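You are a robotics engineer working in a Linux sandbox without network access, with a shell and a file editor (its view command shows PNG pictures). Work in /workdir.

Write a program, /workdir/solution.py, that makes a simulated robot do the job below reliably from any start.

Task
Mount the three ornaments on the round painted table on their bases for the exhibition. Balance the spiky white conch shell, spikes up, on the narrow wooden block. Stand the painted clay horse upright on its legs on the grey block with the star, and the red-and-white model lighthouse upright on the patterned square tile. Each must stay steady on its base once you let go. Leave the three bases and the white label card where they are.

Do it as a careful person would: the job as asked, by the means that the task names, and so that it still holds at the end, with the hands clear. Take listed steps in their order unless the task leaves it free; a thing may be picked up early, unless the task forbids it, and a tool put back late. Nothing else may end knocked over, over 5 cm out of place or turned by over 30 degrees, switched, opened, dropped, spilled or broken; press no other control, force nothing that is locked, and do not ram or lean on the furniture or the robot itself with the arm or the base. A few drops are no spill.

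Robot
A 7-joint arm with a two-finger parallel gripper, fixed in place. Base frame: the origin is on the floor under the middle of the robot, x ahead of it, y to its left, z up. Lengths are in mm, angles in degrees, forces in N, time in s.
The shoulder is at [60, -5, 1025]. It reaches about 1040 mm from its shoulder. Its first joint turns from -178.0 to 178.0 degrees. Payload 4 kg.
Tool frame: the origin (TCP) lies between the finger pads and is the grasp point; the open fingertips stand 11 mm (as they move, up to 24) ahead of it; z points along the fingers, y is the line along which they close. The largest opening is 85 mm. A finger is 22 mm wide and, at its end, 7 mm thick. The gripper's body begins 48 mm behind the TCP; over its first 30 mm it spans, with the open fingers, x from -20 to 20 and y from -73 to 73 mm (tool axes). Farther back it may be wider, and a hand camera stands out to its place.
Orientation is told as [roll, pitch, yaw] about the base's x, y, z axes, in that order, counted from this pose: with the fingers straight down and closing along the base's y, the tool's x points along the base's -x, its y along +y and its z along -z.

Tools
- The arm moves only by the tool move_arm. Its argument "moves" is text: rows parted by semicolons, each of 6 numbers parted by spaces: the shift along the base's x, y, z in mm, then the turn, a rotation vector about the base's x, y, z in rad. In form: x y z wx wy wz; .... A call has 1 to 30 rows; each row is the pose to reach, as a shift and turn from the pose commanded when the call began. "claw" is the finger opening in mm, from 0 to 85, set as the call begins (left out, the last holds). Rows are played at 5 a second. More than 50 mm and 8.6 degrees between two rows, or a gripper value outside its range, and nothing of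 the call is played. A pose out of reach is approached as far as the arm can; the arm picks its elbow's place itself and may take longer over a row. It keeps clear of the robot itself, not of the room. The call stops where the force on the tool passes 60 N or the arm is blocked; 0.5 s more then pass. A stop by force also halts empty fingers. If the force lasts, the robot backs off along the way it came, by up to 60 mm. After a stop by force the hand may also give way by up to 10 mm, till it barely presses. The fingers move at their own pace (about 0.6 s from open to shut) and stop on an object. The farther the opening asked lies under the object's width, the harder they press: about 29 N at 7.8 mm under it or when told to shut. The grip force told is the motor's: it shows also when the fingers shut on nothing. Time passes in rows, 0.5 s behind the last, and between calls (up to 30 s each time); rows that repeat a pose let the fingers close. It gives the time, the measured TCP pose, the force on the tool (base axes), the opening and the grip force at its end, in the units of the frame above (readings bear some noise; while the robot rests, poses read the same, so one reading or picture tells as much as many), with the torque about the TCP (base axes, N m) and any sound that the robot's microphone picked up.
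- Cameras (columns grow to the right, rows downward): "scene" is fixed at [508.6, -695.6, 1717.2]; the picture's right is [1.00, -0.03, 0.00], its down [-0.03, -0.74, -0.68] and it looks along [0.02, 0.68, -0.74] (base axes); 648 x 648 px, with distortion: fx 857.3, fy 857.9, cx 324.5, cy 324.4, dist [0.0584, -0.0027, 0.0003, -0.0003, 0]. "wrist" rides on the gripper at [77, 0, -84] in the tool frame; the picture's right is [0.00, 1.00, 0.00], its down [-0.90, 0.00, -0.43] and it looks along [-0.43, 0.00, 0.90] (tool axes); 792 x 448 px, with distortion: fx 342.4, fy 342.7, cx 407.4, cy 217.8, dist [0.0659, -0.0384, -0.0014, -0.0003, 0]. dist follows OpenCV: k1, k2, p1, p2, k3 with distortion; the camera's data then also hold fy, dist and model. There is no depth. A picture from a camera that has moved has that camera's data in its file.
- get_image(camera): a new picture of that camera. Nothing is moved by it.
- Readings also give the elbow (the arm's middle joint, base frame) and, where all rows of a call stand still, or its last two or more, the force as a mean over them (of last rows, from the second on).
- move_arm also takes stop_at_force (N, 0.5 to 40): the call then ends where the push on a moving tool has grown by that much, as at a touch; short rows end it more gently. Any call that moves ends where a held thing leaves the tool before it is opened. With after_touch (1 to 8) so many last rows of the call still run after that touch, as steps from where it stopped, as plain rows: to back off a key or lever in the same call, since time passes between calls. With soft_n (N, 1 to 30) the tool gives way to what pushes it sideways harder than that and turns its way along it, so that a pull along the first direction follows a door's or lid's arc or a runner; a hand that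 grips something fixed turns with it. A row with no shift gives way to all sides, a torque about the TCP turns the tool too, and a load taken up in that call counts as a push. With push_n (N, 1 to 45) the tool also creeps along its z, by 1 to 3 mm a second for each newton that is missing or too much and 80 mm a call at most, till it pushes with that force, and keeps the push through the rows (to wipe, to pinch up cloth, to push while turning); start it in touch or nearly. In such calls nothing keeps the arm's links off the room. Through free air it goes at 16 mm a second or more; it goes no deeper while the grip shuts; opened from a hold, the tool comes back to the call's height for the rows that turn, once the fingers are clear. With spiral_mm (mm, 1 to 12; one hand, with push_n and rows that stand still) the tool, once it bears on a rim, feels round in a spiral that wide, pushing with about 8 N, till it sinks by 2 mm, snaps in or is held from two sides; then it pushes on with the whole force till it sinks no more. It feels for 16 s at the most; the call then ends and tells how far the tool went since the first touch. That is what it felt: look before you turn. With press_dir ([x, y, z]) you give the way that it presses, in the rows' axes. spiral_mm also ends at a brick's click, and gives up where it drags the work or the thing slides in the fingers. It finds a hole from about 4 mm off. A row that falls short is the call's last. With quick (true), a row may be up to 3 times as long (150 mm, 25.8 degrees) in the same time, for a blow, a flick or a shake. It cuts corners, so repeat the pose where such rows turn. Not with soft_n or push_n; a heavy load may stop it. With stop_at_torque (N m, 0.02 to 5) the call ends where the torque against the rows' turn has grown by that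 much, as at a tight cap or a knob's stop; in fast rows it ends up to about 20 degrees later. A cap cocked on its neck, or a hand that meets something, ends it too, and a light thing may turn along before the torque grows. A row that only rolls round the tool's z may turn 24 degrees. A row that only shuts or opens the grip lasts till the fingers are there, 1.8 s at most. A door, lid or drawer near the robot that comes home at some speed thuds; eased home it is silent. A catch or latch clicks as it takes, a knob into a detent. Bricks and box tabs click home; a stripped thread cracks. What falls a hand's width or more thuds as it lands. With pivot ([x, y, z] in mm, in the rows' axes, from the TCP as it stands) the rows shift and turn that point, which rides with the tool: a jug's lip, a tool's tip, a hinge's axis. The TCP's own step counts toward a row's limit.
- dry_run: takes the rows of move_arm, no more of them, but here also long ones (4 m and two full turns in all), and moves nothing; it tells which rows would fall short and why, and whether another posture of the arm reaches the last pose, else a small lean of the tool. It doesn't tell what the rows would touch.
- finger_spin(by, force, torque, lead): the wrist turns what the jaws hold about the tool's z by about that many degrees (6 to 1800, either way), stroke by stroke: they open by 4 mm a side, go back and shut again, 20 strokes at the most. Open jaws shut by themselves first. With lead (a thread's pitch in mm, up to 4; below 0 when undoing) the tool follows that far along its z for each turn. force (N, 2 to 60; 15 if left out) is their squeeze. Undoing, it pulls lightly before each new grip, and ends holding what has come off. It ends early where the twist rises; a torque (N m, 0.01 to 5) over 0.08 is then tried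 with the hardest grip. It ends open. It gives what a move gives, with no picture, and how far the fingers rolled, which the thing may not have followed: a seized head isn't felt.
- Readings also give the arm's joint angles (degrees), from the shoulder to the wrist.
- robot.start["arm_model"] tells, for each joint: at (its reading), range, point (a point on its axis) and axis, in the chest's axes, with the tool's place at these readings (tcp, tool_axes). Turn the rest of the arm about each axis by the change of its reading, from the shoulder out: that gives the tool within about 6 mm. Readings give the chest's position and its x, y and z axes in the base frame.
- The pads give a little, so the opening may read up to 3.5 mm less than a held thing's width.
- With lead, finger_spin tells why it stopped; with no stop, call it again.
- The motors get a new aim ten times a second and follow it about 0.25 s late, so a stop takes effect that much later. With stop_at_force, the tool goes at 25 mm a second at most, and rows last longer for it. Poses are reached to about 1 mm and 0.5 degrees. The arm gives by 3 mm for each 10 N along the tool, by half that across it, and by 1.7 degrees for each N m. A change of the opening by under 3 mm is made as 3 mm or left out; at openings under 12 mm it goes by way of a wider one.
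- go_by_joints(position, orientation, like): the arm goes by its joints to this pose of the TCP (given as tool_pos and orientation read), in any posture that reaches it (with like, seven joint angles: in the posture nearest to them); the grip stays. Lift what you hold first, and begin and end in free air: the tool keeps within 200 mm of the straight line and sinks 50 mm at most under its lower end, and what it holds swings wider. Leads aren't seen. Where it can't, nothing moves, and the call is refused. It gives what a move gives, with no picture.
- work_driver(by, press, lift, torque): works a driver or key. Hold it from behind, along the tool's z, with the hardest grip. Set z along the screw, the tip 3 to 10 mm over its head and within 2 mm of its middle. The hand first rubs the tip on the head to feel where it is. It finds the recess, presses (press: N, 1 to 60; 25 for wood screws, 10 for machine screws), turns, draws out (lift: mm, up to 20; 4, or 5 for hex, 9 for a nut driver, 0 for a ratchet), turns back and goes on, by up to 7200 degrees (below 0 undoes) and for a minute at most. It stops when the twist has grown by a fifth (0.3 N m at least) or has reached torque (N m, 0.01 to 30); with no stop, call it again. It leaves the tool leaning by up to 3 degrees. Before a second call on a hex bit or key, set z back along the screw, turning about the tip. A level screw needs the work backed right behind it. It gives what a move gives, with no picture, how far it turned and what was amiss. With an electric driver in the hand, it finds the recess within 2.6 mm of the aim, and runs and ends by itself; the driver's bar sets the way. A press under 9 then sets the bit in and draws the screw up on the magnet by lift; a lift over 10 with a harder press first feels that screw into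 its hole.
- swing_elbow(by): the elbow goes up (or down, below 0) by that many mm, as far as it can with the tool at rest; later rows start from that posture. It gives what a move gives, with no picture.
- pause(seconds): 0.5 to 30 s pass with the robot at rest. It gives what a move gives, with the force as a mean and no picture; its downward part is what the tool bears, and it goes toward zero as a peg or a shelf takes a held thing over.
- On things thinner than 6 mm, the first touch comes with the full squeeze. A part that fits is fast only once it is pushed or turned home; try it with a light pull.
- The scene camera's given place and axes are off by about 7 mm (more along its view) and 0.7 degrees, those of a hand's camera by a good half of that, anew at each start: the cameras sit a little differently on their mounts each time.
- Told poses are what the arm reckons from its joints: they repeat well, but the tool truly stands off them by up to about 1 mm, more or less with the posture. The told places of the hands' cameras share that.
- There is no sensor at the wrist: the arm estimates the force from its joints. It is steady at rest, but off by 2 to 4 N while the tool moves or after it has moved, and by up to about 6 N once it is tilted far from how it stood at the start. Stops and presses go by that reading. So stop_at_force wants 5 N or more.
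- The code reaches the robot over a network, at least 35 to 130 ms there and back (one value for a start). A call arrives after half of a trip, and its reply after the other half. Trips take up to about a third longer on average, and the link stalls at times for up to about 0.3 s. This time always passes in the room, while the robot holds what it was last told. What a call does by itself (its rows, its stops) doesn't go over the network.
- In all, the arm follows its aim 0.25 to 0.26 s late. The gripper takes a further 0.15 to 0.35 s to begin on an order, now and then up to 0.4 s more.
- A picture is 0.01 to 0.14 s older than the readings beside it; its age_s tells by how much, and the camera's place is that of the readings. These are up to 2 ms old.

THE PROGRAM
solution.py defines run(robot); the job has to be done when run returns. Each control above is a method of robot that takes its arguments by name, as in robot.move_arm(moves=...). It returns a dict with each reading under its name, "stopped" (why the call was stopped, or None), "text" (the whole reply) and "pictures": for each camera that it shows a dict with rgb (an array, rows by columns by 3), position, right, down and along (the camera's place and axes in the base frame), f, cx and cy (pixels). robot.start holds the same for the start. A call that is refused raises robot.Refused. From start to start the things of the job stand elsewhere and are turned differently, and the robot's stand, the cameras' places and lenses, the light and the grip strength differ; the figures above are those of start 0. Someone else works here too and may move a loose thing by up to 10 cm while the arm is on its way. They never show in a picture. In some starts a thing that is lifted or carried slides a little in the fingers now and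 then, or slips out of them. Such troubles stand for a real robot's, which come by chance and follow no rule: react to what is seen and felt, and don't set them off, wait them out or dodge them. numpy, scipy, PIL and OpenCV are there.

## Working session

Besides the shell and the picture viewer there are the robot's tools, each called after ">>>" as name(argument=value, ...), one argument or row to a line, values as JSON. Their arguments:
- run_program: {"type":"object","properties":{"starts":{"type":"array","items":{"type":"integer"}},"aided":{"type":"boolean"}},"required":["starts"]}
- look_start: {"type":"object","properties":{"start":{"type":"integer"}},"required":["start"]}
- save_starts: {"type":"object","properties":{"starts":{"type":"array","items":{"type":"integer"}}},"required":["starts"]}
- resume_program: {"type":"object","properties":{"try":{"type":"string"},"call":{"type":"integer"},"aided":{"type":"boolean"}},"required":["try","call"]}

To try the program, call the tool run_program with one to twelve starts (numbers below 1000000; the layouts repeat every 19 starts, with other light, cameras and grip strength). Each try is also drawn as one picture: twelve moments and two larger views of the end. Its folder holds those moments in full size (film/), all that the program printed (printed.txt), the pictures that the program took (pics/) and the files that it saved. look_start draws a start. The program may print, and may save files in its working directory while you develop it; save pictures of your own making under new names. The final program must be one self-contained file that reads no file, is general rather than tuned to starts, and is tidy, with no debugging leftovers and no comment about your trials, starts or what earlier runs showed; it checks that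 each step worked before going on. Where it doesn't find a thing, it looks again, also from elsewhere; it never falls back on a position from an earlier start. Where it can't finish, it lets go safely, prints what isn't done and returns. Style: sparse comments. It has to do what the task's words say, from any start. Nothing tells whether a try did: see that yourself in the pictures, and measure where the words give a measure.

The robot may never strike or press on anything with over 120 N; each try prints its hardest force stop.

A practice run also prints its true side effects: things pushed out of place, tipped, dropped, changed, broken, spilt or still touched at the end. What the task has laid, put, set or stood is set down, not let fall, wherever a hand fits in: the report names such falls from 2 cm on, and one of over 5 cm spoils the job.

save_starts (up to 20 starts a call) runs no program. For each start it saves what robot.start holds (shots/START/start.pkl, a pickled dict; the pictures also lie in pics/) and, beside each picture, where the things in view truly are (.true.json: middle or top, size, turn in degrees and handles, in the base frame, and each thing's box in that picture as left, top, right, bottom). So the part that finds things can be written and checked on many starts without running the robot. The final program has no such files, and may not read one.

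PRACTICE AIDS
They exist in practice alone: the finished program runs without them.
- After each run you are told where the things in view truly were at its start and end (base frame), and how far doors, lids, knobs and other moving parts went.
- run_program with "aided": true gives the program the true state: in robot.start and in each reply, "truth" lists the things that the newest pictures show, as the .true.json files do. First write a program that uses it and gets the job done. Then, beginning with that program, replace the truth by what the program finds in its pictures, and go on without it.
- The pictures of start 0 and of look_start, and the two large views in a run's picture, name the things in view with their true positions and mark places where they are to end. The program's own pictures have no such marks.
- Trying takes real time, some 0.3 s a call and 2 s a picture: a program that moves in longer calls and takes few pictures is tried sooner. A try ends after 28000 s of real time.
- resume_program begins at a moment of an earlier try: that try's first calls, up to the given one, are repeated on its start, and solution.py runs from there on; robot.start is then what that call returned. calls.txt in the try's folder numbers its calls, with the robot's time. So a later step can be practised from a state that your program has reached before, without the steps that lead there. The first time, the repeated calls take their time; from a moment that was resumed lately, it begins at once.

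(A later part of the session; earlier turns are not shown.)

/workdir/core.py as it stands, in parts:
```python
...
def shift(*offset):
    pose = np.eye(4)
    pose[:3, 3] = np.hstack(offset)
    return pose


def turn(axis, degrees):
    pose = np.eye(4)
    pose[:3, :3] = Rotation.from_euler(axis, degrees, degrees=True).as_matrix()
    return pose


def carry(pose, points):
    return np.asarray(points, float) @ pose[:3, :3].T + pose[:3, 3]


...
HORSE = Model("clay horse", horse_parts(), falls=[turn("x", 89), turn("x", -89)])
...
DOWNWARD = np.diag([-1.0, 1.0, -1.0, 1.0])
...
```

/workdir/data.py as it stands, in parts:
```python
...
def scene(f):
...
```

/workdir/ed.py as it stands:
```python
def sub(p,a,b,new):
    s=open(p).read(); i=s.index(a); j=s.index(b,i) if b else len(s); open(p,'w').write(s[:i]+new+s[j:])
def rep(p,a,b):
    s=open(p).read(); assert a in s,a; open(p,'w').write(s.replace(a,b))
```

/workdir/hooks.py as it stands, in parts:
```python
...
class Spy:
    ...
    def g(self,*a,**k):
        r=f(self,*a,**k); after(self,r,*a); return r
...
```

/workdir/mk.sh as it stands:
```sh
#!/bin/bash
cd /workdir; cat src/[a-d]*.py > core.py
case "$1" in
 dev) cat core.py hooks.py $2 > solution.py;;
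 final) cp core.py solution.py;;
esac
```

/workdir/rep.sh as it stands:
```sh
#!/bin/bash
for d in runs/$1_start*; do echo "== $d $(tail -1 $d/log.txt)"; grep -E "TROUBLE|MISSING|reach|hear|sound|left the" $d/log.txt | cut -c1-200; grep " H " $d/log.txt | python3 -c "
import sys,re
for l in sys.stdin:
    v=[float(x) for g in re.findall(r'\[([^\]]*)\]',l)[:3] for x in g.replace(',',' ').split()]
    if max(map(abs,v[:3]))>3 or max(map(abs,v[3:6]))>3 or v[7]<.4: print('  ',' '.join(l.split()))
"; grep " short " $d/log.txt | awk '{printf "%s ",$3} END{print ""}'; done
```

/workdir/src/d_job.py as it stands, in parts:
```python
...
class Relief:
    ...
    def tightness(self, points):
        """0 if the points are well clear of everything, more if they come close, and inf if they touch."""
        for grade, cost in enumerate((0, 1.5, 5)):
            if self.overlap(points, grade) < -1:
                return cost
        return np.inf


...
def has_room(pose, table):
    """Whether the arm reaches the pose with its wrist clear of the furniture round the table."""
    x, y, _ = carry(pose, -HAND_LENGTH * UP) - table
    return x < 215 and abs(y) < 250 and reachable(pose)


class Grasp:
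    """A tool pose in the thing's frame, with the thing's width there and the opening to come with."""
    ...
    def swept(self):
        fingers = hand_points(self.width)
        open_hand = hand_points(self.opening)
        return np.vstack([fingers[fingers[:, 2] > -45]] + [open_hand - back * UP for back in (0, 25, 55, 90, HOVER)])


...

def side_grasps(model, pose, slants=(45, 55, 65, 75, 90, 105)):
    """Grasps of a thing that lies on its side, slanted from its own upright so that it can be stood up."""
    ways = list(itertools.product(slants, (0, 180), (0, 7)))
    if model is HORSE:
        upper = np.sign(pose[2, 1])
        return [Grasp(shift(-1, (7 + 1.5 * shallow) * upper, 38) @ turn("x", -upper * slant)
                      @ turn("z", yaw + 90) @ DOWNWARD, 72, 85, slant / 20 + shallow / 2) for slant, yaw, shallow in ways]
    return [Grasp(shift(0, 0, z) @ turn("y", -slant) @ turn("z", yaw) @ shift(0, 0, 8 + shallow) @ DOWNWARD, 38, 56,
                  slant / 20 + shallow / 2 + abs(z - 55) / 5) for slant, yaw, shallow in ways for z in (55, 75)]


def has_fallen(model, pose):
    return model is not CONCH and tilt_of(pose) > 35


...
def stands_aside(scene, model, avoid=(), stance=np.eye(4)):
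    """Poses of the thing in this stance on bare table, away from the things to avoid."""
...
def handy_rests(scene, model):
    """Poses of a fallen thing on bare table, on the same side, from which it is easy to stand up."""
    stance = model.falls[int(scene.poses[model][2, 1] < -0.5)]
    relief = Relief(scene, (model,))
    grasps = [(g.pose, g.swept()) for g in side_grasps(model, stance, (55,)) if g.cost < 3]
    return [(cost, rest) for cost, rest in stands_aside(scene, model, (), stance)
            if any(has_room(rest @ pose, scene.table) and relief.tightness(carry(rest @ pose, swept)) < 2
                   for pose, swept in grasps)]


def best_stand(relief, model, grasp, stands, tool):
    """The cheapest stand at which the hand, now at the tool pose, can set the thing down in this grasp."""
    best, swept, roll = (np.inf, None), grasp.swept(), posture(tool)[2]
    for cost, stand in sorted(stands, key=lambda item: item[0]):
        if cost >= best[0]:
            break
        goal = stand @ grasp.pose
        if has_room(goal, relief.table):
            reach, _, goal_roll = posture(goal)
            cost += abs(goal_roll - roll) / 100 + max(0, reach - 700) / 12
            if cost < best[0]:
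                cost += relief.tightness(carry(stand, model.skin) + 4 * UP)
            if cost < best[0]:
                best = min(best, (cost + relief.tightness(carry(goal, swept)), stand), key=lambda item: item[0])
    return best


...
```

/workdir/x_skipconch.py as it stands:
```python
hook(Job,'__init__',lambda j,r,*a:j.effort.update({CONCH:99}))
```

```bash
cd /workdir && cat ed.py && python3 - <<'E'
from ed import *
p='src/d_job.py'
sub(p,'def side_grasps','def has_fallen','''def side_grasps(model, pose, slants=(35, 45, 55, 65, 75, 90, 105)):
    """Grasps of a thing that lies on its side, slanted from its own upright so that it can be stood up."""
    ways = list(itertools.product(slants, (0, 180)))
    if model is HORSE:
        upper = np.sign(pose[2, 1])
        return [Grasp(shift(-1, upper * np.interp(slant, (75, 90), (20, 17)), 34) @ turn("x", -upper * slant)
                      @ turn("z", yaw + 90) @ DOWNWARD, 70, 85, abs(slant - 45) / 20) for slant, yaw in ways]
    return [Grasp(shift(0, 0, z) @ turn("y", -slant) @ turn("z", yaw) @ shift(0, 0, 8 + shallow) @ DOWNWARD, 42, 62,
                  abs(slant - 45) / 20 + shallow / 2 + abs(z - 55) / 5)
            for slant, yaw in ways for z in (55, 75) for shallow in (0, 7)]


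''')
rep(p,'if g.cost < 3]','if g.cost < 1]')
E
grep -n "def side_grasps" -A14 src/d_job.py; ./mk.sh dev x_skipconch.py; export OMP_NUM_THREADS=1 OPENBLAS_NUM_THREADS=1; time python3 t_fall.py
```

```text
def sub(p,a,b,new):
    s=open(p).read(); i=s.index(a); j=s.index(b,i) if b else len(s); open(p,'w').write(s[:i]+new+s[j:])
def rep(p,a,b):
    s=open(p).read(); assert a in s,a; open(p,'w').write(s.replace(a,b))
77:def side_grasps(model, pose, slants=(35, 45, 55, 65, 75, 90, 105)):
78-    """Grasps of a thing that lies on its side, slanted from its own upright so that it can be stood up."""
79-    ways = list(itertools.product(slants, (0, 180)))
80-    if model is HORSE:
81-        upper = np.sign(pose[2, 1])
82-        return [Grasp(shift(-1, upper * np.interp(slant, (75, 90), (20, 17)), 34) @ turn("x", -upper * slant)
83-                      @ turn("z", yaw + 90) @ DOWNWARD, 70, 85, abs(slant - 45) / 20) for slant, yaw in ways]
84-    return [Grasp(shift(0, 0, z) @ turn("y", -slant) @ turn("z", yaw) @ shift(0, 0, 8 + shallow) @ DOWNWARD, 42, 62,
85-                  abs(slant - 45) / 20 + shallow / 2 + abs(z - 55) / 5)
86-            for slant, yaw in ways for z in (55, 75) for shallow in (0, 7)]
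87-
88-
89-def has_fallen(model, pose):
90-    return model is not CONCH and tilt_of(pose) > 35
91-
mess0 cl:stand 2s,li:stand! 2s
mess3 FAIL conch,cl:stand 1s,FAIL clay ,li:stand 1s
mess8 FAIL conch,cl:stand 1s,li:stand 1s
mess10 FAIL conch,cl:lie 1s,cl:stand 1s,FAIL clay ,li:lie 1s,li:stand 1s
mess12 FAIL conch,cl:stand 1s,li:stand! 1s
mess17 FAIL conch,li:stand 3s,cl:stand 2s
0 cl:stand 2s | cl:stand 2s | li:stand 2s | li:lie 2s,li:stand! 2s
1 cl:stand 1s | cl:stand 1s | li:lie 2s,li:stand 2s | li:stand! 1s
2 cl:stand! 2s | cl:stand 2s | li:stand 1s | li:stand 1s
3 cl:lie! 3s,cl:stand 1s | cl:lie 1s,cl:lie 2s,cl:lie 3s,cl:lie 3s,cl:lie 2s,LOOP | li:stand 2s | li:stand 2s
4 cl:stand 1s | li:stand 2s,cl:stand 2s | li:stand 3s | li:stand 2s
5 cl:lie 1s,cl:stand! 2s | cl:lie 2s,cl:stand 2s | cl:stand 2s,li:stand 1s | li:stand! 3s
6 li:stand 1s,cl:stand! 2s | cl:lie 1s,cl:stand 2s | li:stand! 2s | li:stand 2s
7 cl:lie 2s,cl:stand 1s | cl:lie 1s,cl:stand 2s | li:stand! 2s | li:stand 2s
8 cl:stand 2s | cl:stand 1s | li:stand 2s | li:lie 1s,li:stand 1s
9 cl:stand! 2s | cl:stand! 2s | li:stand 2s | li:stand! 3s
10 cl:lie 1s,cl:lie 2s,cl:lie 2s,cl:lie 2s,cl:lie 2s,LOOP | cl:stand 2s | li:stand! 2s | li:lie 2s,li:stand 1s
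11 cl:stand 1s | cl:lie 1s,cl:stand 2s | li:stand 2s | li:lie 3s,li:stand! 2s
12 cl:lie 2s,cl:stand 2s | cl:stand 2s | cl:stand 1s,li:stand 1s | cl:stand 1s,li:lie 1s,li:stand! 2s
13 cl:stand 2s | cl:lie 2s,cl:stand 2s | li:stand 2s | li:stand 2s
14 cl:lie 2s,cl:lie 2s,cl:lie 2s,cl:lie 2s,cl:lie 2s,LOOP | cl:lie 1s,cl:stand! 2s | cl:stand 2s,li:stand! 2s | li:stand 2s
15 cl:stand 1s | cl:lie 1s,cl:stand 1s | cl:stand 1s,li:stand 1s | cl:stand 1s,li:lie 1s,li:stand 1s
16 cl:lie 1s,cl:stand 1s | li:stand 2s,cl:stand! 2s | li:stand 2s | li:lie 1s,li:stand 2s
17 cl:lie 1s,cl:stand 2s | cl:lie 1s,cl:stand 2s | cl:stand 2s,li:stand! 2s | li:stand 1s
18 cl:stand 2s | li:stand 2s,cl:stand 2s | li:stand 2s | li:stand 2s
real	2m29.661s
user	4m51.836s
sys	0m0.264s
```

```bash
cd /workdir && python3 - <<'E'
from ed import *
p='src/d_job.py'
sub(p,'    grasps = [(g.pose, g.swept())','def best_stand','''    grasps = [(g.pose, carry(g.pose, g.swept())) for g in side_grasps(model, stance, (45, 55)) if g.cost < 1]
    grasps = [(pose, swept) for pose, swept in grasps if swept[:, 2].min() > 4]
    return [(cost, rest) for cost, rest in stands_aside(scene, model, (), stance)
            if any(has_room(rest @ pose, scene.table) and relief.tightness(carry(rest, swept)) < 2 for pose, swept in grasps)]


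''')
E
./mk.sh dev x_skipconch.py; export OMP_NUM_THREADS=1 OPENBLAS_NUM_THREADS=1; time python3 t_fall.py
```

```text
mess0 cl:stand 2s,li:stand! 2s
mess3 FAIL conch,cl:stand 1s,FAIL clay ,li:stand 1s
mess8 FAIL conch,cl:stand 1s,li:stand 1s
mess10 FAIL conch,cl:lie 1s,cl:stand 1s,FAIL clay ,li:lie 2s,li:stand 1s
mess12 FAIL conch,cl:stand 1s,li:stand! 1s
mess17 FAIL conch,li:stand 3s,cl:stand 2s
0 cl:stand 2s | cl:stand 2s | li:stand 2s | li:lie 2s,li:stand! 2s
1 cl:stand 1s | cl:stand 1s | li:lie 2s,li:stand 1s | li:stand! 1s
2 cl:stand! 2s | cl:stand 2s | li:stand 1s | li:stand 1s
3 cl:lie! 3s,cl:stand 1s | cl:lie 2s,cl:stand 2s | li:stand 2s | li:stand 2s
4 cl:stand 1s | li:stand 2s,cl:stand 2s | li:stand 3s | li:stand 2s
5 cl:lie 1s,cl:stand! 2s | cl:lie 2s,cl:stand! 3s | cl:stand 2s,li:stand 1s | li:stand! 3s
6 li:stand 2s,cl:stand! 2s | cl:lie 1s,cl:stand 2s | li:stand! 2s | li:stand 2s
7 cl:lie 2s,cl:stand 1s | cl:lie 2s,cl:stand 2s | li:stand! 2s | li:stand 2s
8 cl:stand 2s | cl:stand 2s | li:stand 3s | li:lie 2s,li:stand 2s
9 cl:stand! 2s | cl:stand! 2s | li:stand 2s | li:stand! 3s
10 cl:lie 2s,cl:stand 2s | cl:stand 2s | li:stand! 1s | li:lie 3s,li:stand 1s
11 cl:stand 1s | cl:lie 1s,cl:stand 2s | li:stand 3s | li:lie 4s,li:stand! 2s
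12 cl:lie 2s,cl:stand 2s | cl:stand 2s | cl:stand 2s,li:stand 1s | cl:stand 2s,li:lie 2s,li:stand! 2s
13 cl:stand 2s | cl:lie 2s,cl:stand 2s | li:stand 2s | li:stand 2s
14 cl:lie 2s,cl:stand 2s | cl:lie 1s,cl:stand! 2s | cl:stand 2s,li:stand! 2s | li:stand 2s
15 cl:stand 1s | cl:lie 1s,cl:stand 1s | cl:stand 2s,li:stand 1s | cl:stand 2s,li:lie 2s,li:stand 1s
16 cl:lie 1s,cl:stand 1s | li:stand 2s,cl:stand! 2s | li:stand 2s | li:lie 2s,li:stand 2s
17 cl:lie 2s,cl:stand 2s | cl:lie 2s,cl:stand 2s | cl:stand 3s,li:stand! 2s | li:stand 1s
18 cl:stand 2s | li:stand 3s,cl:stand 2s | li:stand 2s | li:stand 2s
real	2m29.972s
user	4m49.203s
sys	0m0.191s
```

>>> resume_program(
  try="runs/012_start0",
  call=58,
  aided=true,
)

```text
start 0: the program ran to its end; ended at 317 s after 95 calls; force stops 0; side effects: none; picture: runs/015_start0/film.png
truly, at the start (base frame, mm): clay horse middle [610.0, 199.0, 760.0], turned -168.0 degrees; lino block middle [626.0, 46.0, 713.0], turned -157.0 degrees; small model lighthouse middle [511.0, 40.0, 772.0], turned 135.0 degrees; painted tile middle [752.0, 136.0, 709.0], turned -97.0 degrees; conch shell middle [585.0, -60.0, 757.0], turned 180.0 degrees; wooden plaque middle [789.0, -13.0, 717.0], turned 48.0 degrees; decorated bottle middle [530.0, 570.0, 1087.0], turned -140.0 degrees
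truly, at the end (base frame, mm): clay horse middle [630.0, 33.0, 776.0], turned -67.0 degrees; lino block middle [626.0, 45.0, 713.0], turned -157.0 degrees; small model lighthouse middle [753.0, 137.0, 780.0], turned -120.0 degrees; painted tile middle [752.0, 136.0, 709.0], turned -97.0 degrees; conch shell middle [670.0, -101.0, 757.0], turned 180.0 degrees; wooden plaque middle [789.0, -13.0, 717.0], turned 48.0 degrees; exhibit label middle [840.0, 120.0, 724.0], turned -110.0 degrees; near radiator valve middle [975.0, 264.0, 1036.0], turned to 0.0 degrees (shut 0.0, open 180.0); decorated bottle middle [530.0, 570.0, 1087.0], turned -140.0 degrees
truly, parts that move: near radiator valve turns from 0 (shut) to 180 (open) degrees: 0 at the start, 0 to 0 on the way, 0 at the end
Not mounted: conch shell.
```

```bash
cd /workdir && ./rep.sh 015; grep -v " C " runs/015_start0/log.txt | cut -c1-170 | grep -E "claw': 0| H | T |short"
```

```text
== runs/015_start0 317 end 370
0.0 -0.1 0.2 -0.8 0.9 0.4 0.1 -1.5 
154 T clay horse [ 634.1  134.3    0.8 -169.6   84.1] true [624.0, 130.0] 0.0 -170.0 84
157 T clay horse [ 634.1  134.2    0.8 -169.4   84.1] true [624.0, 130.0] 0.0 -170.0 84
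162 short 0.0
163  .16 {'claw': 0} [631.7, 155.5, 747.2] [0.2, -39.0, 100.3] F [-1.3, -0.4, -0.1] w 71.8 28.9 J [-14  67 -22  68 -21  58 -63] 
165 H clay horse d [-0.6  1.  -0.2] [ 0.  -0.8 -0.5] [0.9, 0.66] [ 632.6  134.2   19.2 -169.3   84.8] true [623.0, 130.0] 18.0 -169.0 84
173 H clay horse d [-0.3  0.9  0.2] [ 0.3  1.1 -0.9] [0.89, 0.69] [ 636.1  179.8   15.4 -108.5    1.2] true [632.0, 171.0] 16.0 -109.0 1
176 short -0.1
182 T clay horse [ 634.7  180.8   -0.1 -108.8    0. ] true [631.0, 172.0] 0.0 -109.0 0
188 T clay horse [ 636.4  180.8   -0.1 -108.8    0. ] true [631.0, 172.0] 0.0 -109.0 0
190 T clay horse [ 636.4  181.2   -0.1 -108.7    0. ] true [631.0, 172.0] 0.0 -109.0 0
195 short 0.2
197  .34 {'claw': 0} [638.2, 191.0, 767.1] [0.0, 0.1, -108.5] F [-0.8, 0.6, 0.6] w 38.0 29.0 J [14 57 -9 68  9 55 48] 
199 H clay horse d [-0.3  0.7 -0.4] [ 0.2 -0.9  0.2] [0.75, 0.7] [ 637.3  182.    16.9 -108.7    0.8] true [632.0, 173.0] 17.0 -109.0 0
203 H clay horse d [-0.2  1.3 -2.1] [0.1 2.1 0.1] [0.72, 0.72] [625.8  43.1  34.9 -68.    2.1] true [630.0, 33.0] 31.0 -68.0 2
203 T grey block [625.6  46.   -0.  112.6   0. ] true [626.0, 45.0] 0.0 -157.0 0
206 short -0.8
213 T clay horse [626.3  42.3  16.4 -66.7   0. ] true [630.0, 33.0] 16.0 -67.0 0
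222 T lighthouse [551.1 -38.9  -4.5 120.4  96.8] true [561.0, -46.0] -21.0 -128.0 96
224 T lighthouse [550.6 -38.7  -4.5 120.3  96.8] true [561.0, -46.0] -21.0 -128.0 96
229 short 0.9
231  .51 {'claw': 0} [555.9, -36.2, 735.7] [-0.1, -21.7, 120.3] F [0.0, -0.7, 1.2] w 47.1 28.9 J [ -9  57  10  80 -27  62 -28] 
232 H lighthouse d [0.5 0.6 0.1] [-0.2  0.4 -0. ] [0.96, 0.72] [550.9 -39.4  12.6 120.9  96.3] true [561.0, -46.0] -5.0 -128.0 96
247 H lighthouse d [-1.8  0.3  0.8] [-0.5 -1.3 -0. ] [0.94, 0.72] [510.    6.5  13.4  40.1   1.8] true [511.0, 8.0] 13.0 -124.0 2
250 H lighthouse d [-0.1  0.1  0. ] [-0.1 -0.1 -0. ] [0.94, 0.69] [535.5  58.   16.7  40.    0.2] true [535.0, 58.0] 16.0 -124.0 1
253 short 0.4
260 T lighthouse [536.   58.3  -0.   36.2   0. ] true [536.0, 58.0] 0.0 -125.0 0
273 T lighthouse [536.1  58.6  -0.   33.6   0. ] true [536.0, 58.0] 0.0 -125.0 0
276 T lighthouse [536.   58.9  -0.   31.    0. ] true [536.0, 58.0] 0.0 -125.0 0
280 short 0.1
282  .74 {'claw': 0} [536.8, 59.1, 803.3] [0.1, 10.0, -179.0] F [-0.3, 1.0, 0.0] w 40.3 28.6 J [ 11  36   5 109  -4  25  -3] 
284 H lighthouse d [-1.5 -0.   2.7] [0.1 0.4 0.7] [0.96, 0.66] [536.   59.2  13.8  30.3   0.4] true [536.0, 59.0] 17.0 -125.0 0
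291 H lighthouse d [ 0.1 -0.4  0.3] [-0.7  0.5  0.5] [0.95, 0.59] [752.1 136.7  23.6  37.8   0.7] true [753.0, 137.0] 26.0 -120.0 1
291 T tile [751.8 137.6   0.   83.5   0. ] true [752.0, 136.0] 0.0 -97.0 0
294 short -1.5
301 T lighthouse [753.  137.5   8.   35.3   0. ] true [753.0, 137.0] 8.0 -120.0 0
```

View /workdir/runs/015_start0/film.png

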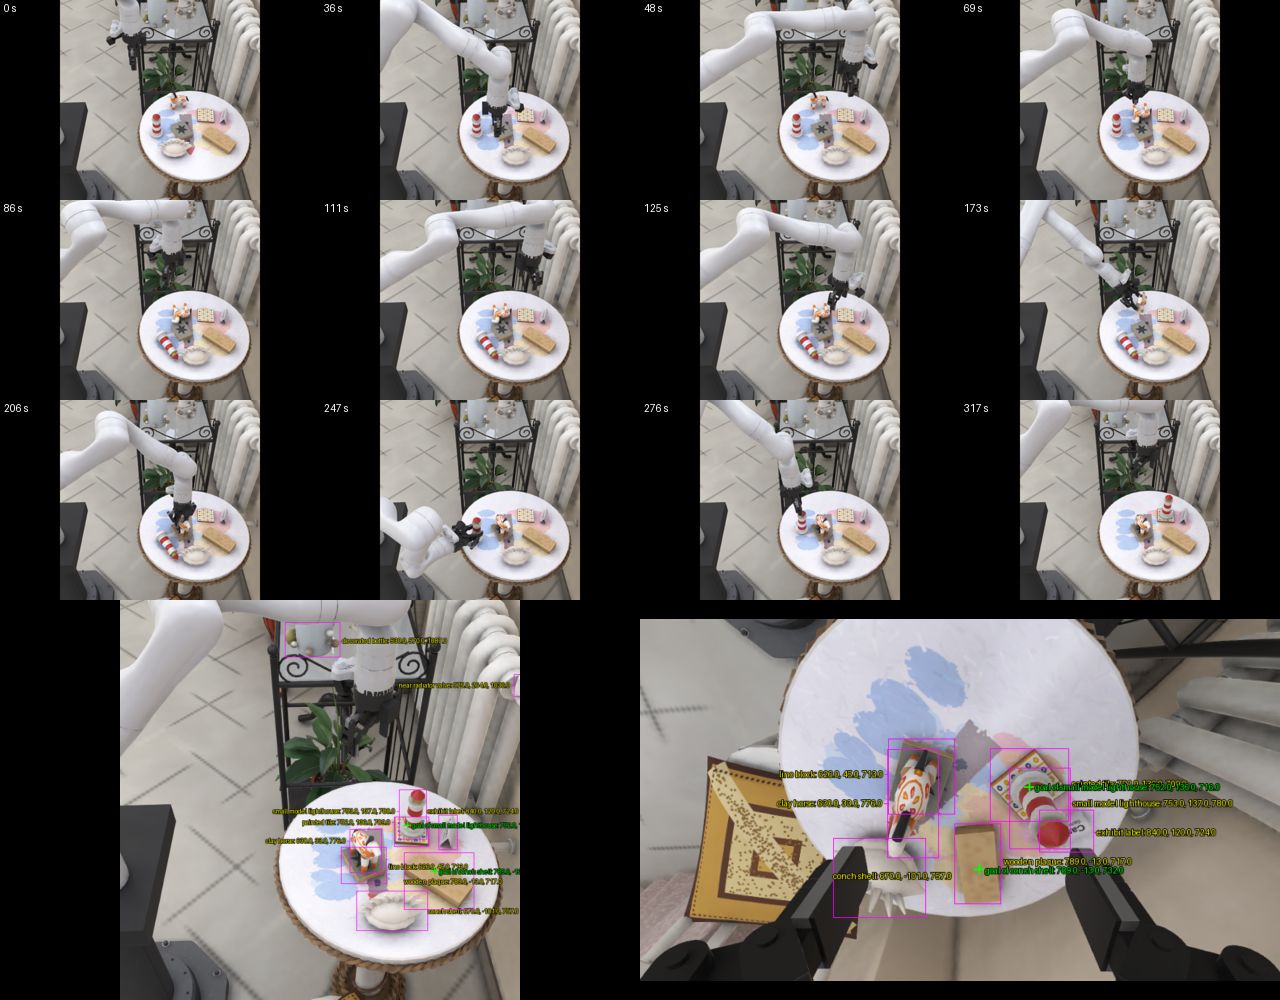

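>>> resume_program(
  try="runs/012_start8",
  call=63,
  aided=true,
)

```text
start 8: the program ran to its end; ended at 372 s after 102 calls; force stops 0; side effects: conch tipped; label was pushed out of place; picture: runs/016_start8/film.png
truly, at the start (base frame, mm): clay horse middle [504.0, 156.0, 760.0], turned 150.0 degrees; lino block middle [509.0, 7.0, 713.0], turned 165.0 degrees; small model lighthouse middle [410.0, -13.0, 772.0], turned -92.0 degrees; painted tile middle [632.0, 182.0, 709.0], turned -156.0 degrees; conch shell middle [485.0, -110.0, 757.0], turned 180.0 degrees; wooden plaque middle [725.0, -75.0, 717.0], turned 106.0 degrees; patchwork cushion middle [428.0, -437.0, 541.0]
truly, at the end (base frame, mm): clay horse middle [513.0, 17.0, 776.0], turned 75.0 degrees; lino block middle [509.0, 6.0, 713.0], turned 165.0 degrees; small model lighthouse middle [631.0, 181.0, 780.0], turned 7.0 degrees; painted tile middle [632.0, 182.0, 709.0], turned -156.0 degrees; conch shell middle [692.0, 69.0, 731.0], turned -162.0 degrees; wooden plaque middle [725.0, -79.0, 717.0], turned 106.0 degrees; exhibit label middle [768.0, 183.0, 724.0], turned -145.0 degrees
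Not mounted: conch shell.
```

>>> resume_program(
  try="runs/012_start12",
  call=63,
  aided=true,
)

```text
start 12: the program ran to its end; ended at 919 s after 434 calls; force stops 0; side effects: conch tipped; horse tipped; label was pushed out of place; picture: runs/017_start12/film.png
truly, at the start (base frame, mm): clay horse middle [467.0, 183.0, 760.0], turned -96.0 degrees; lino block middle [516.0, 7.0, 713.0], turned 136.0 degrees; small model lighthouse middle [395.0, 29.0, 772.0], turned -153.0 degrees; painted tile middle [604.0, 151.0, 709.0], turned 177.0 degrees; conch shell middle [435.0, -110.0, 757.0], turned 180.0 degrees; wooden plaque middle [689.0, -81.0, 717.0], turned -69.0 degrees
truly, at the end (base frame, mm): clay horse middle [540.0, 175.0, 725.0], turned -97.0 degrees; lino block middle [516.0, 7.0, 713.0], turned 136.0 degrees; small model lighthouse middle [387.0, -41.0, 772.0], turned -133.0 degrees; painted tile middle [604.0, 151.0, 709.0], turned 177.0 degrees; conch shell middle [628.0, 56.0, 731.0], turned -156.0 degrees; wooden plaque middle [691.0, -86.0, 717.0], turned -69.0 degrees; exhibit label middle [701.0, 163.0, 724.0], turned -152.0 degrees; decorated bottle middle [380.0, 520.0, 1087.0], turned -140.0 degrees
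Looking again: the arm fell short.
Looking again: the arm fell short.
Looking again: the arm fell short.
Looking again: the arm fell short.
Looking again: the arm fell short.
Looking again: the arm fell short.
Looking again: the arm fell short.
Looking again: the arm fell short.
Looking again: the arm fell short.
Looking again: the arm fell short.
Looking again: the arm fell short.
Looking again: the arm fell short.
Looking again: the grey block is not where it was.
Looking again: the arm fell short.
Looking again: the arm fell short.
Looking again: the arm fell short.
Looking again: the arm fell short.
Looking again: the arm fell short.
Looking again: the arm fell short.
Looking again: the arm fell short.
Looking again: the arm fell short.
Looking again: the arm fell short.
Looking again: the arm fell short.
Looking again: the arm fell short.
Not mounted: conch shell, clay horse, lighthouse.
```

>>> resume_program(
  try="runs/012_start17",
  call=64,
  aided=true,
)

```text
start 17: the program ran to its end; ended at 334 s after 101 calls; force stops 0; side effects: conch tipped; picture: runs/018_start17/film.png
truly, at the start (base frame, mm): clay horse middle [474.0, 124.0, 760.0], turned -13.0 degrees; lino block middle [678.0, 57.0, 713.0], turned 27.0 degrees; small model lighthouse middle [580.0, 48.0, 772.0], turned -86.0 degrees; painted tile middle [708.0, 184.0, 709.0], turned -109.0 degrees; conch shell middle [535.0, -110.0, 757.0], turned 180.0 degrees; wooden plaque middle [715.0, -81.0, 717.0], turned 75.0 degrees; decorated bottle middle [480.0, 520.0, 1087.0], turned -140.0 degrees; exhibit label middle [790.0, 70.0, 724.0], turned -110.0 degrees
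truly, at the end (base frame, mm): clay horse middle [684.0, 46.0, 776.0], turned -63.0 degrees; lino block middle [678.0, 57.0, 713.0], turned 27.0 degrees; small model lighthouse middle [708.0, 184.0, 780.0], turned 21.0 degrees; painted tile middle [708.0, 184.0, 709.0], turned -109.0 degrees; conch shell middle [664.0, -226.0, 736.0], turned 151.0 degrees; wooden plaque middle [715.0, -80.0, 717.0], turned 75.0 degrees; exhibit label middle [790.0, 70.0, 724.0], turned -110.0 degrees
Looking again: the conch shell is not where it was.
Not mounted: conch shell.
```

```bash
cd /workdir; ls runs | tail -5; grep -B3 -A1 "fell short" runs/017_start12/log.txt | cut -c1-220 | head -60
```

```text
014_start10
015_start0
016_start8
017_start12
018_start17
180 C light 0.52 0.38 3.3 | clay  1.00 0.45 0.4 | grey  0.43 0.61 4.9 | tile 0.46 0.51 1.1
180 T clay horse [539.5 183.3  -0.7 -97.2  89.6] true [540.0, 175.0] 0.0 -97.0 89
182  .15 {'stop_at_force': 5.5} [568.4, 182.3, 796.1] [-2.2, -41.3, 173.4] F [-1.2, -0.7, -1.0] w 84.8 0.1 J [  8  84 -31  18  11 117 -28]  out of reach, approached as far as the arm can: row 5 (row 5: joint 6 at its end
182 TROUBLE the arm fell short
184  .16 {} [568.5, 181.9, 895.2] [-5.4, -35.9, 175.4] F [-2.3, -1.1, -1.5] w 85.3 0.2 J [  5  70 -32  29   9 114 -30] 
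--
209 C light 0.52 0.38 2.2 | clay  1.00 0.44 0.4 | grey  0.43 0.62 4.8 | tile 0.46 0.51 0.7
209 T clay horse [539.6 183.4  -0.2 -97.1  89.2] true [540.0, 175.0] 0.0 -97.0 89
211  .32 {'stop_at_force': 5.5} [569.9, 182.7, 796.9] [-2.0, -40.9, 173.4] F [-1.5, -1.1, -0.2] w 84.8 0.0 J [  8  84 -33  18  14 118 -28]  out of reach, approached as far as the arm can: row 5 (row 5: joint 6 at its end
211 TROUBLE the arm fell short
213  .33 {} [570.0, 182.4, 895.5] [-5.3, -35.4, 175.4] F [-2.5, 0.2, -1.2] w 85.3 0.0 J [  4  70 -34  29  11 114 -30] 
--
238 C light 0.53 0.37 3.2 | clay  1.00 0.42 0.2 | grey  0.45 0.66 4.7 | tile 0.46 0.52 1.0
238 T clay horse [539.7 183.6  -0.2 -97.1  89.5] true [540.0, 175.0] 0.0 -97.0 89
240  .49 {'stop_at_force': 5.5} [568.2, 184.1, 796.1] [-2.0, -40.9, 173.9] F [-2.1, -0.4, -1.8] w 84.8 0.1 J [  9  82 -20  19   2 117 -25]  out of reach, approached as far as the arm can: row 5 (row 5: joint 6 at its end
240 TROUBLE the arm fell short
241  .50 {} [568.0, 183.8, 895.1] [-5.6, -35.7, 176.1] F [-3.2, 0.3, -1.0] w 85.3 0.1 J [  7  69 -21  30   0 114 -26] 
--
266 C light 0.52 0.38 3.2 | clay  1.00 0.45 0.4 | conch 0.05 0.58 8.0 | grey  0.46 0.63 5.2 | tile 0.46 0.52 0.5
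266 T clay horse [539.9 183.4   0.1 -97.   89.3] true [540.0, 175.0] 0.0 -97.0 89
268  .66 {'stop_at_force': 5.5} [568.6, 183.0, 797.1] [-2.3, -41.1, 174.0] F [-2.1, -0.1, -2.0] w 85.3 0.0 J [  8  83 -30  18  11 117 -27]  out of reach, approached as far as the arm can: row 5 (row 5: joint 6 at its end
268 TROUBLE the arm fell short
270  .67 {} [568.8, 183.0, 895.0] [-5.4, -35.7, 175.6] F [-2.5, 0.3, -1.5] w 84.8 0.0 J [  4  70 -35  29  12 114 -31] 
--
295 C light 0.54 0.37 3.8 | clay  1.00 0.45 0.7 | conch 0.05 0.56 8.3 | grey  0.46 0.62 4.5 | tile 0.45 0.50 1.1
295 T clay horse [540.5 183.4   0.  -96.9  89.2] true [540.0, 175.0] 0.0 -97.0 89
297  .83 {'stop_at_force': 5.5} [570.2, 184.0, 795.7] [-2.4, -40.7, 174.5] F [-1.7, -0.3, -0.5] w 84.8 0.0 J [  9  82 -19  18   2 117 -25]  out of reach, approached as far as the arm can: row 5 (row 5: joint 6 at its end
297 TROUBLE the arm fell short
298  .84 {} [569.4, 183.8, 895.6] [-5.9, -34.5, 176.6] F [-2.7, -0.5, -1.7] w 85.3 0.1 J [  7  68 -20  31   0 112 -25] 
--
323 C light 0.54 0.41 3.6 | clay  1.00 0.44 0.4 | conch 0.05 0.58 8.8 | grey  0.47 0.63 5.5 | tile 0.46 0.53 0.4
323 T clay horse [539.7 183.3   0.  -96.9  89.2] true [540.0, 175.0] 0.0 -97.0 89
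325  .100 {'stop_at_force': 5.5} [569.1, 183.8, 796.0] [-1.5, -41.0, 173.8] F [-2.1, -0.5, -1.7] w 84.8 0.1 J [ 10  83 -18  18   1 118 -25]  out of reach, approached as far as the arm can: row 5 (row 5: joint 6 at its en
325 TROUBLE the arm fell short
327  .101 {} [568.8, 184.3, 895.4] [-5.4, -34.6, 176.2] F [-0.9, 0.1, -0.9] w 85.3 0.1 J [  7  68 -20  31   0 113 -26] 
--
352 C light 0.52 0.38 2.8 | clay  1.00 0.47 0.3 | grey  0.42 0.64 4.8 | tile 0.46 0.52 0.8
352 T clay horse [539.7 183.5  -0.3 -97.2  89.3] true [540.0, 175.0] 0.0 -97.0 89
354  .117 {'stop_at_force': 5.5} [569.2, 184.0, 796.2] [-2.8, -41.1, 174.6] F [-3.0, -0.5, -1.0] w 84.8 0.0 J [  9  83 -19  18   1 117 -25]  out of reach, approached as far as the arm can: row 5 (row 5: joint 6 at its en
354 TROUBLE the arm fell short
356  .118 {} [569.1, 183.0, 895.6] [-5.9, -35.6, 176.4] F [-2.2, 0.6, -1.1] w 85.3 0.1 J [  7  69 -20  29   0 114 -26] 
--
380 C light 0.53 0.37 2.8 | clay  1.00 0.44 0.4 | grey  0.44 0.65 5.1 | tile 0.45 0.53 0.8
380 T clay horse [540.2 183.5   0.3 -97.   89.3] true [540.0, 175.0] 0.0 -97.0 89
382  .134 {'stop_at_force': 5.5} [569.7, 184.1, 795.9] [-2.3, -40.8, 174.5] F [-2.2, -0.1, -2.1] w 85.3 0.0 J [ 10  83 -19  18   1 118 -25]  out of reach, approached as far as the arm can: row 5 (row 5: joint 6 at its en
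382 TROUBLE the arm fell short
384  .135 {} [568.7, 183.8, 895.2] [-6.0, -34.6, 176.7] F [-0.8, -1.1, -1.7] w 84.8 0.1 J [  7  68 -20  32   0 112 -25] 
--
409 C light 0.53 0.37 4.2 | clay  1.00 0.45 0.7 | conch 0.05 0.57 8.6 | grey  0.44 0.63 5.0 | tile 0.45 0.53 0.6
409 T clay horse [540.3 183.1   0.1 -97.   89.4] true [540.0, 175.0] 0.0 -97.0 89
412  .151 {'stop_at_force': 5.5} [568.9, 183.1, 796.8] [-2.0, -41.1, 173.5] F [-2.4, -1.1, -1.1] w 84.8 0.1 J [  8  84 -32  18  12 118 -28]  out of reach, approached as far as the arm can: row 5 (row 5: joint 6 at its en
412 TROUBLE the arm fell short
413  .152 {} [569.4, 182.5, 894.9] [-5.6, -35.7, 175.7] F [-2.9, -1.2, -2.3] w 84.8 0.1 J [  5  70 -33  29  10 114 -30] 
--
438 C light 0.53 0.39 2.5 | clay  1.00 0.45 0.3 | grey  0.45 0.62 5.0 | tile 0.47 0.55 0.9
438 T clay horse [539.9 183.5   0.  -97.1  89.5] true [540.0, 175.0] 0.0 -97.0 89
440  .168 {'stop_at_force': 5.5} [568.9, 184.1, 795.3] [-2.4, -41.1, 174.2] F [-1.5, -0.8, -2.5] w 84.8 0.1 J [ 10  83 -18  18   0 118 -25]  out of reach, approached as far as the arm can: row 5 (row 5: joint 6 at its en
440 TROUBLE the arm fell short
442  .169 {} [568.9, 183.8, 896.2] [-5.6, -35.6, 176.2] F [-2.2, -0.1, -0.7] w 85.3 0.2 J [  8  69 -19  29  -1 114 -26] 
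--
```

View /workdir/runs/017_start12/film.png

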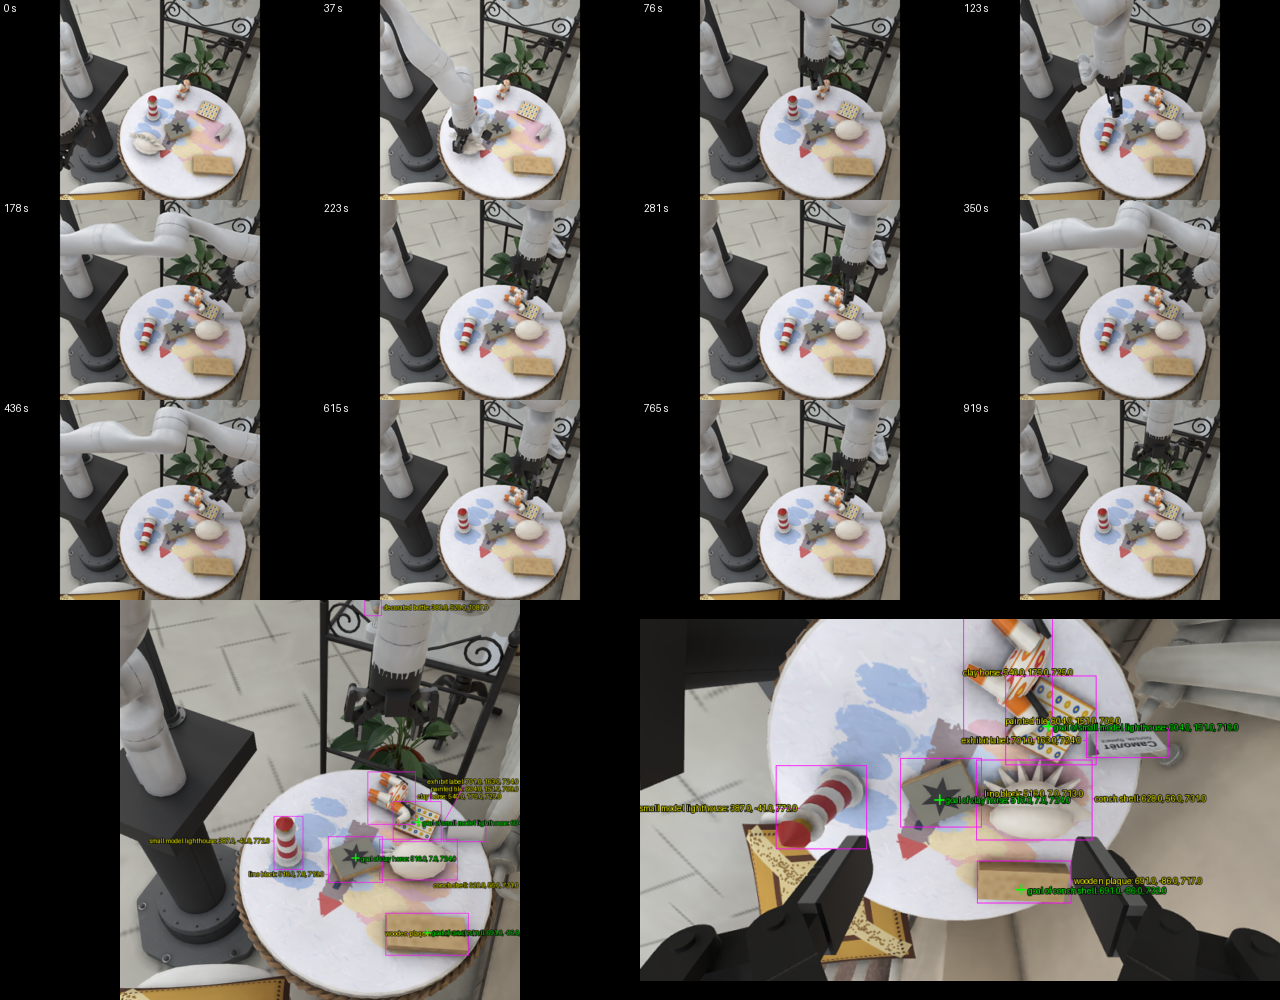

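```bash
cd /workdir && awk '$1>560 && $1<680' runs/017_start12/log.txt | grep -v " C " | cut -c1-260 | head -70
```

```text
561  .231 {'claw': 62} [382.6, -34.7, 761.4] [-0.3, 75.0, 120.9] F [-0.5, 3.5, 1.0] w 62.4 0.1 J [ 39  78 -15 128  80  85 152] 
562  .232 {} [367.2, -9.6, 769.3] [-0.4, 75.0, 120.8] F [1.0, 0.4, 1.1] w 62.4 0.0 J [ 42  77 -18 127  75  86 153] 
564  .233 {} [319.3, 69.2, 793.7] [-0.3, 75.0, 120.9] F [0.9, 2.6, 1.1] w 62.4 0.0 J [ 52  73 -26 120  62  92 158] 
569  .234 {} [320.2, 69.1, 835.5] [-61.4, -57.0, 6.7] F [1.0, 2.0, 1.4] w 62.4 0.1 J [ 74  61   3 124  49  70  28] 
573  .235 {} [319.1, 69.2, 878.9] [72.3, 29.0, -157.4] F [0.0, 1.3, -0.1] w 62.4 0.1 J [104  64  46 127  24  50 -84] 
576  .236 {} [319.5, 69.7, 894.6] [1.0, 75.0, 122.2] F [0.6, 0.8, -0.1] w 62.4 0.0 J [ 108   65   52  128   20   50 -136] 
579  .237 {} [459.3, -95.3, 995.2] [0.1, -0.2, 39.3] F [-1.7, 1.4, -2.4] w 62.4 0.0 J [  29   24   61   98  -22   71 -103] 
582  .239 {} [598.5, -67.8, 994.6] [0.2, 0.1, 120.2] F [-1.6, 0.6, -1.2] w 62.4 0.1 J [ 11  36  34  69 -20  80 -38] 
586  .241 {} [583.0, 26.1, 995.5] [0.0, 0.1, -159.5] F [-1.9, 0.9, -1.2] w 62.4 0.1 J [12 32 16 74 -8 76 24] 
588  .243 {} [535.6, 10.1, 915.4] [-0.1, 0.0, -116.2] F [-0.7, 0.8, -1.1] w 62.4 0.1 J [ 4 30  4 92 -2 58 65] 
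590  .245 {} [488.2, 97.1, 994.3] [0.0, 0.1, -49.5] F [-3.1, 0.5, -1.3] w 62.4 0.2 J [  4  21 -12  91   5  69 114] 
590 S lighthouse [387.  -40.5  -0.   -8.7   0. ] [3.97, 0.63] true [387.0, -41.0] 0.0 -133.0 0
590 S clay horse [539.  182.8  -0.3 -97.3  89.5] [3.02, 0.67] true [540.0, 175.0] 0.0 -97.0 89
590 S conch shell [ 630.8   55.6   -2.7 -155.7  126.4] [4.5, 0.69] true [628.0, 56.0] -45.0 -156.0 127
590 S grey block [515.9   7.4   0.   46.7   0. ] [4.95, 0.68] true [516.0, 7.0] 0.0 136.0 0
590 S wooden block [689.9 -85.   -0.   21.1   0. ] [4.1, 0.91] true [691.0, -86.0] 0.0 -69.0 0
590 S tile [603.6 151.1  -0.   -3.1   0. ] [2.2, 0.6] true [604.0, 151.0] 0.0 177.0 0
590 S label card [700.7 163.6   0.   27.6   0. ] [3.0, 0.63] true [701.0, 163.0] 0.0 -152.0 0
598  .247 {'claw': 85} [608.4, 179.1, 864.1] [-8.9, -27.9, 177.9] F [-2.4, -0.3, -1.7] w 85.3 0.0 J [ 13  68  13  31 -25 108 -12] 
599  .248 {'claw': 85} [608.4, 177.9, 833.8] [-8.9, -28.9, 178.0] F [-3.1, 1.0, -1.2] w 85.3 0.1 J [ 13  71  12  31 -25 106 -11] 
599 T clay horse [539.7 183.3  -0.3 -97.2  89.5] true [540.0, 175.0] 0.0 -97.0 89
601  .250 {'claw': 85} [573.9, 184.1, 798.7] [-5.2, -36.5, 176.4] F [-3.1, 0.8, -1.6] w 85.3 0.1 J [ 14  75  12  31 -25 109 -14] 
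601 T clay horse [539.6 183.3  -0.3 -97.2  89.5] true [540.0, 175.0] 0.0 -97.0 89
603  .252 {'stop_at_force': 5.5} [568.5, 183.0, 795.9] [-2.4, -40.9, 174.6] F [-3.6, 0.2, -2.6] w 85.3 0.0 J [  9  82 -19  19   2 117 -25]  out of reach, approached as far as the arm can: row 5 (row 5: joint 6 at its end (1 is at the shoulder); short by 2.0 mm
603 TROUBLE the arm fell short
605  .253 {} [568.8, 183.2, 895.2] [-5.8, -35.7, 176.5] F [-1.6, 1.0, -2.1] w 85.3 0.2 J [  7  69 -20  29   0 114 -26] 
609  .254 {} [492.6, -112.8, 980.1] [-0.1, 0.0, 54.8] F [-1.3, 1.8, -1.3] w 85.3 0.0 J [  -5   22   14   92   -6   67 -105] 
612  .256 {} [619.6, -46.4, 979.8] [0.3, 0.0, 140.1] F [-1.7, 1.5, -2.4] w 85.3 0.0 J [ -8  38  -7  65   4  78 -38] 
615  .258 {} [575.9, 39.6, 979.7] [-0.3, 0.2, -141.3] F [-1.2, 1.0, -1.7] w 85.3 0.0 J [-11  34 -27  76  15  74  23] 
617  .260 {} [536.3, 10.3, 900.7] [0.1, -0.2, -99.0] F [-1.7, 1.4, -2.5] w 85.3 0.1 J [-21  36 -36  92  24  60  59] 
620  .262 {} [464.4, 79.4, 979.3] [0.1, -0.3, -34.3] F [-2.1, 1.3, -0.3] w 85.3 0.1 J [-29  29 -60  97  27  70 108] 
620 S lighthouse [387.  -40.4  -0.   56.9   0. ] [4.14, 0.6] true [387.0, -41.0] 0.0 -133.0 0
620 S clay horse [539.  183.2  -0.5 -97.2  89.5] [3.65, 0.68] true [540.0, 175.0] 0.0 -97.0 89
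620 S conch shell [ 630.8   55.7   -3.  -155.7  126.1] [4.93, 0.68] true [628.0, 56.0] -45.0 -156.0 127
620 S grey block [515.8   7.5   0.   46.5   0. ] [4.96, 0.7] true [516.0, 7.0] 0.0 136.0 0
620 S wooden block [689.8 -85.1  -0.   21.2   0. ] [4.41, 0.91] true [691.0, -86.0] 0.0 -69.0 0
620 S tile [603.8 151.3  -0.   -2.9   0. ] [2.43, 0.57] true [604.0, 151.0] 0.0 177.0 0
620 S label card [701.  163.8  -0.   27.8   0. ] [3.0, 0.61] true [701.0, 163.0] 0.0 -152.0 0
628  .264 {'claw': 85} [601.0, 175.0, 899.3] [-12.0, -23.2, -174.2] F [-1.8, 0.6, -0.2] w 85.3 0.1 J [  5  62 -18  38   0 102 -14] 
629  .265 {'claw': 85} [608.2, 178.9, 833.3] [-8.6, -29.1, 178.1] F [-1.9, 1.1, -2.5] w 85.3 0.0 J [  7  72 -16  29  -2 105 -20] 
629 T clay horse [539.4 183.4  -0.5 -97.3  89.5] true [540.0, 175.0] 0.0 -97.0 89
631  .267 {'claw': 85} [574.7, 183.8, 797.9] [-4.7, -36.2, 175.6] F [-3.7, 0.6, -2.1] w 85.3 0.0 J [  8  76 -15  30  -2 107 -22] 
631 T clay horse [539.6 183.3  -0.5 -97.1  89.5] true [540.0, 175.0] 0.0 -97.0 89
633  .269 {'stop_at_force': 5.5} [568.4, 184.7, 795.2] [-2.1, -41.1, 173.9] F [-1.8, 0.0, -1.8] w 85.3 0.0 J [ 10  82 -15  18  -3 117 -24]  out of reach, approached as far as the arm can: row 5 (row 5: joint 6 at its end (1 is at the shoulder); short by 2.0 mm
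633 TROUBLE the arm fell short
635  .270 {} [568.4, 184.2, 894.5] [-5.4, -35.5, 176.0] F [-2.7, 0.1, -1.5] w 85.3 0.0 J [  7  68 -20  30   0 114 -26] 
640  .271 {} [438.4, -56.7, 990.9] [1.1, 0.6, 32.6] F [-1.4, 1.4, -1.1] w 85.3 0.0 J [   5   14   18  101   -5   67 -133] 
640  .272 {} [431.9, -67.5, 994.5] [0.3, 0.3, 25.4] F [-2.1, 0.9, -2.0] w 85.3 0.0 J [   5   13   19  102   -5   66 -139] 
644  .274 {} [573.7, -82.9, 995.1] [-0.1, 0.0, 101.2] F [-0.9, 2.1, -0.9] w 85.3 0.0 J [ -7  31   5  74  -2  75 -68] 
647  .276 {} [585.8, 12.4, 995.7] [-0.3, 0.2, -177.8] F [-0.6, 0.9, -1.7] w 85.3 0.2 J [ -8  33 -16  72   8  76  -5] 
649  .278 {} [535.7, 10.1, 914.9] [0.1, -0.4, -133.4] F [-1.5, 0.3, -1.1] w 85.3 0.0 J [-15  33 -26  91  16  60  32] 
651  .280 {} [515.6, 107.4, 994.9] [0.2, 0.3, -66.2] F [-1.5, 0.8, -2.5] w 85.3 0.1 J [-16  31 -46  84  23  74  81] 
651 S lighthouse [387.  -40.4  -0.    5.1   0. ] [5.0, 0.64] true [387.0, -41.0] 0.0 -133.0 0
651 S clay horse [539.3 182.8  -0.1 -97.3  89.3] [3.35, 0.69] true [540.0, 175.0] 0.0 -97.0 89
651 S conch shell [ 630.7   55.7   -2.6 -155.7  126.4] [4.55, 0.71] true [628.0, 56.0] -45.0 -156.0 127
651 S grey block [515.6   7.5   0.   46.6   0. ] [4.96, 0.72] true [516.0, 7.0] 0.0 136.0 0
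651 S wooden block [689.9 -84.9  -0.   21.1   0. ] [4.5, 0.91] true [691.0, -86.0] 0.0 -69.0 0
651 S tile [603.7 151.4  -0.   -3.    0. ] [2.73, 0.59] true [604.0, 151.0] 0.0 177.0 0
651 S label card [701.3 163.7   0.   28.1   0. ] [2.63, 0.66] true [701.0, 163.0] 0.0 -152.0 0
659  .282 {'claw': 85} [608.0, 178.3, 833.9] [-8.7, -28.5, 178.0] F [-3.3, -0.4, -1.5] w 85.3 0.1 J [  7  71 -15  31  -3 103 -19] 
659 T clay horse [540.1 183.2  -0.1 -97.2  89.3] true [540.0, 175.0] 0.0 -97.0 89
661  .284 {'claw': 85} [574.5, 183.6, 799.5] [-6.2, -36.2, 176.8] F [-2.2, 0.5, -2.4] w 85.3 0.2 J [  8  76 -14  31  -3 107 -21] 
661 T clay horse [539.8 183.4  -0.1 -97.1  89.3] true [540.0, 175.0] 0.0 -97.0 89
663  .286 {'stop_at_force': 5.5} [568.8, 183.6, 795.6] [-2.4, -41.3, 174.4] F [-3.5, 0.4, -0.7] w 85.3 0.1 J [ 10  83 -19  18   1 118 -25]  out of reach, approached as far as the arm can: row 5 (row 5: joint 6 at its end (1 is at the shoulder); short by 2.0 mm
663 TROUBLE the arm fell short
664  .287 {} [568.7, 182.8, 895.8] [-6.3, -34.6, 176.7] F [-2.8, 0.9, -3.1] w 85.3 0.2 J [  7  67 -20  32   0 112 -25] 
669  .288 {} [458.8, -94.5, 979.6] [0.0, -0.2, 39.2] F [-1.4, 1.7, -0.8] w 85.3 0.0 J [   0   18   17   99   -6   64 -121] 
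672  .290 {} [599.0, -67.7, 979.5] [0.3, -0.2, 120.6] F [-1.0, 1.7, -1.3] w 85.3 0.0 J [ -8  35  -2  70   1  76 -53] 
675  .292 {} [583.9, 26.6, 980.6] [-0.1, 0.3, -159.7] F [-1.4, 0.9, -1.5] w 85.3 0.0 J [ -9  34 -21  74  12  74   9] 
677  .294 {} [535.7, 9.8, 899.1] [-0.1, -0.1, -116.4] F [-1.0, 1.0, -0.7] w 85.3 0.0 J [-19  35 -32  92  21  59  44] 
```

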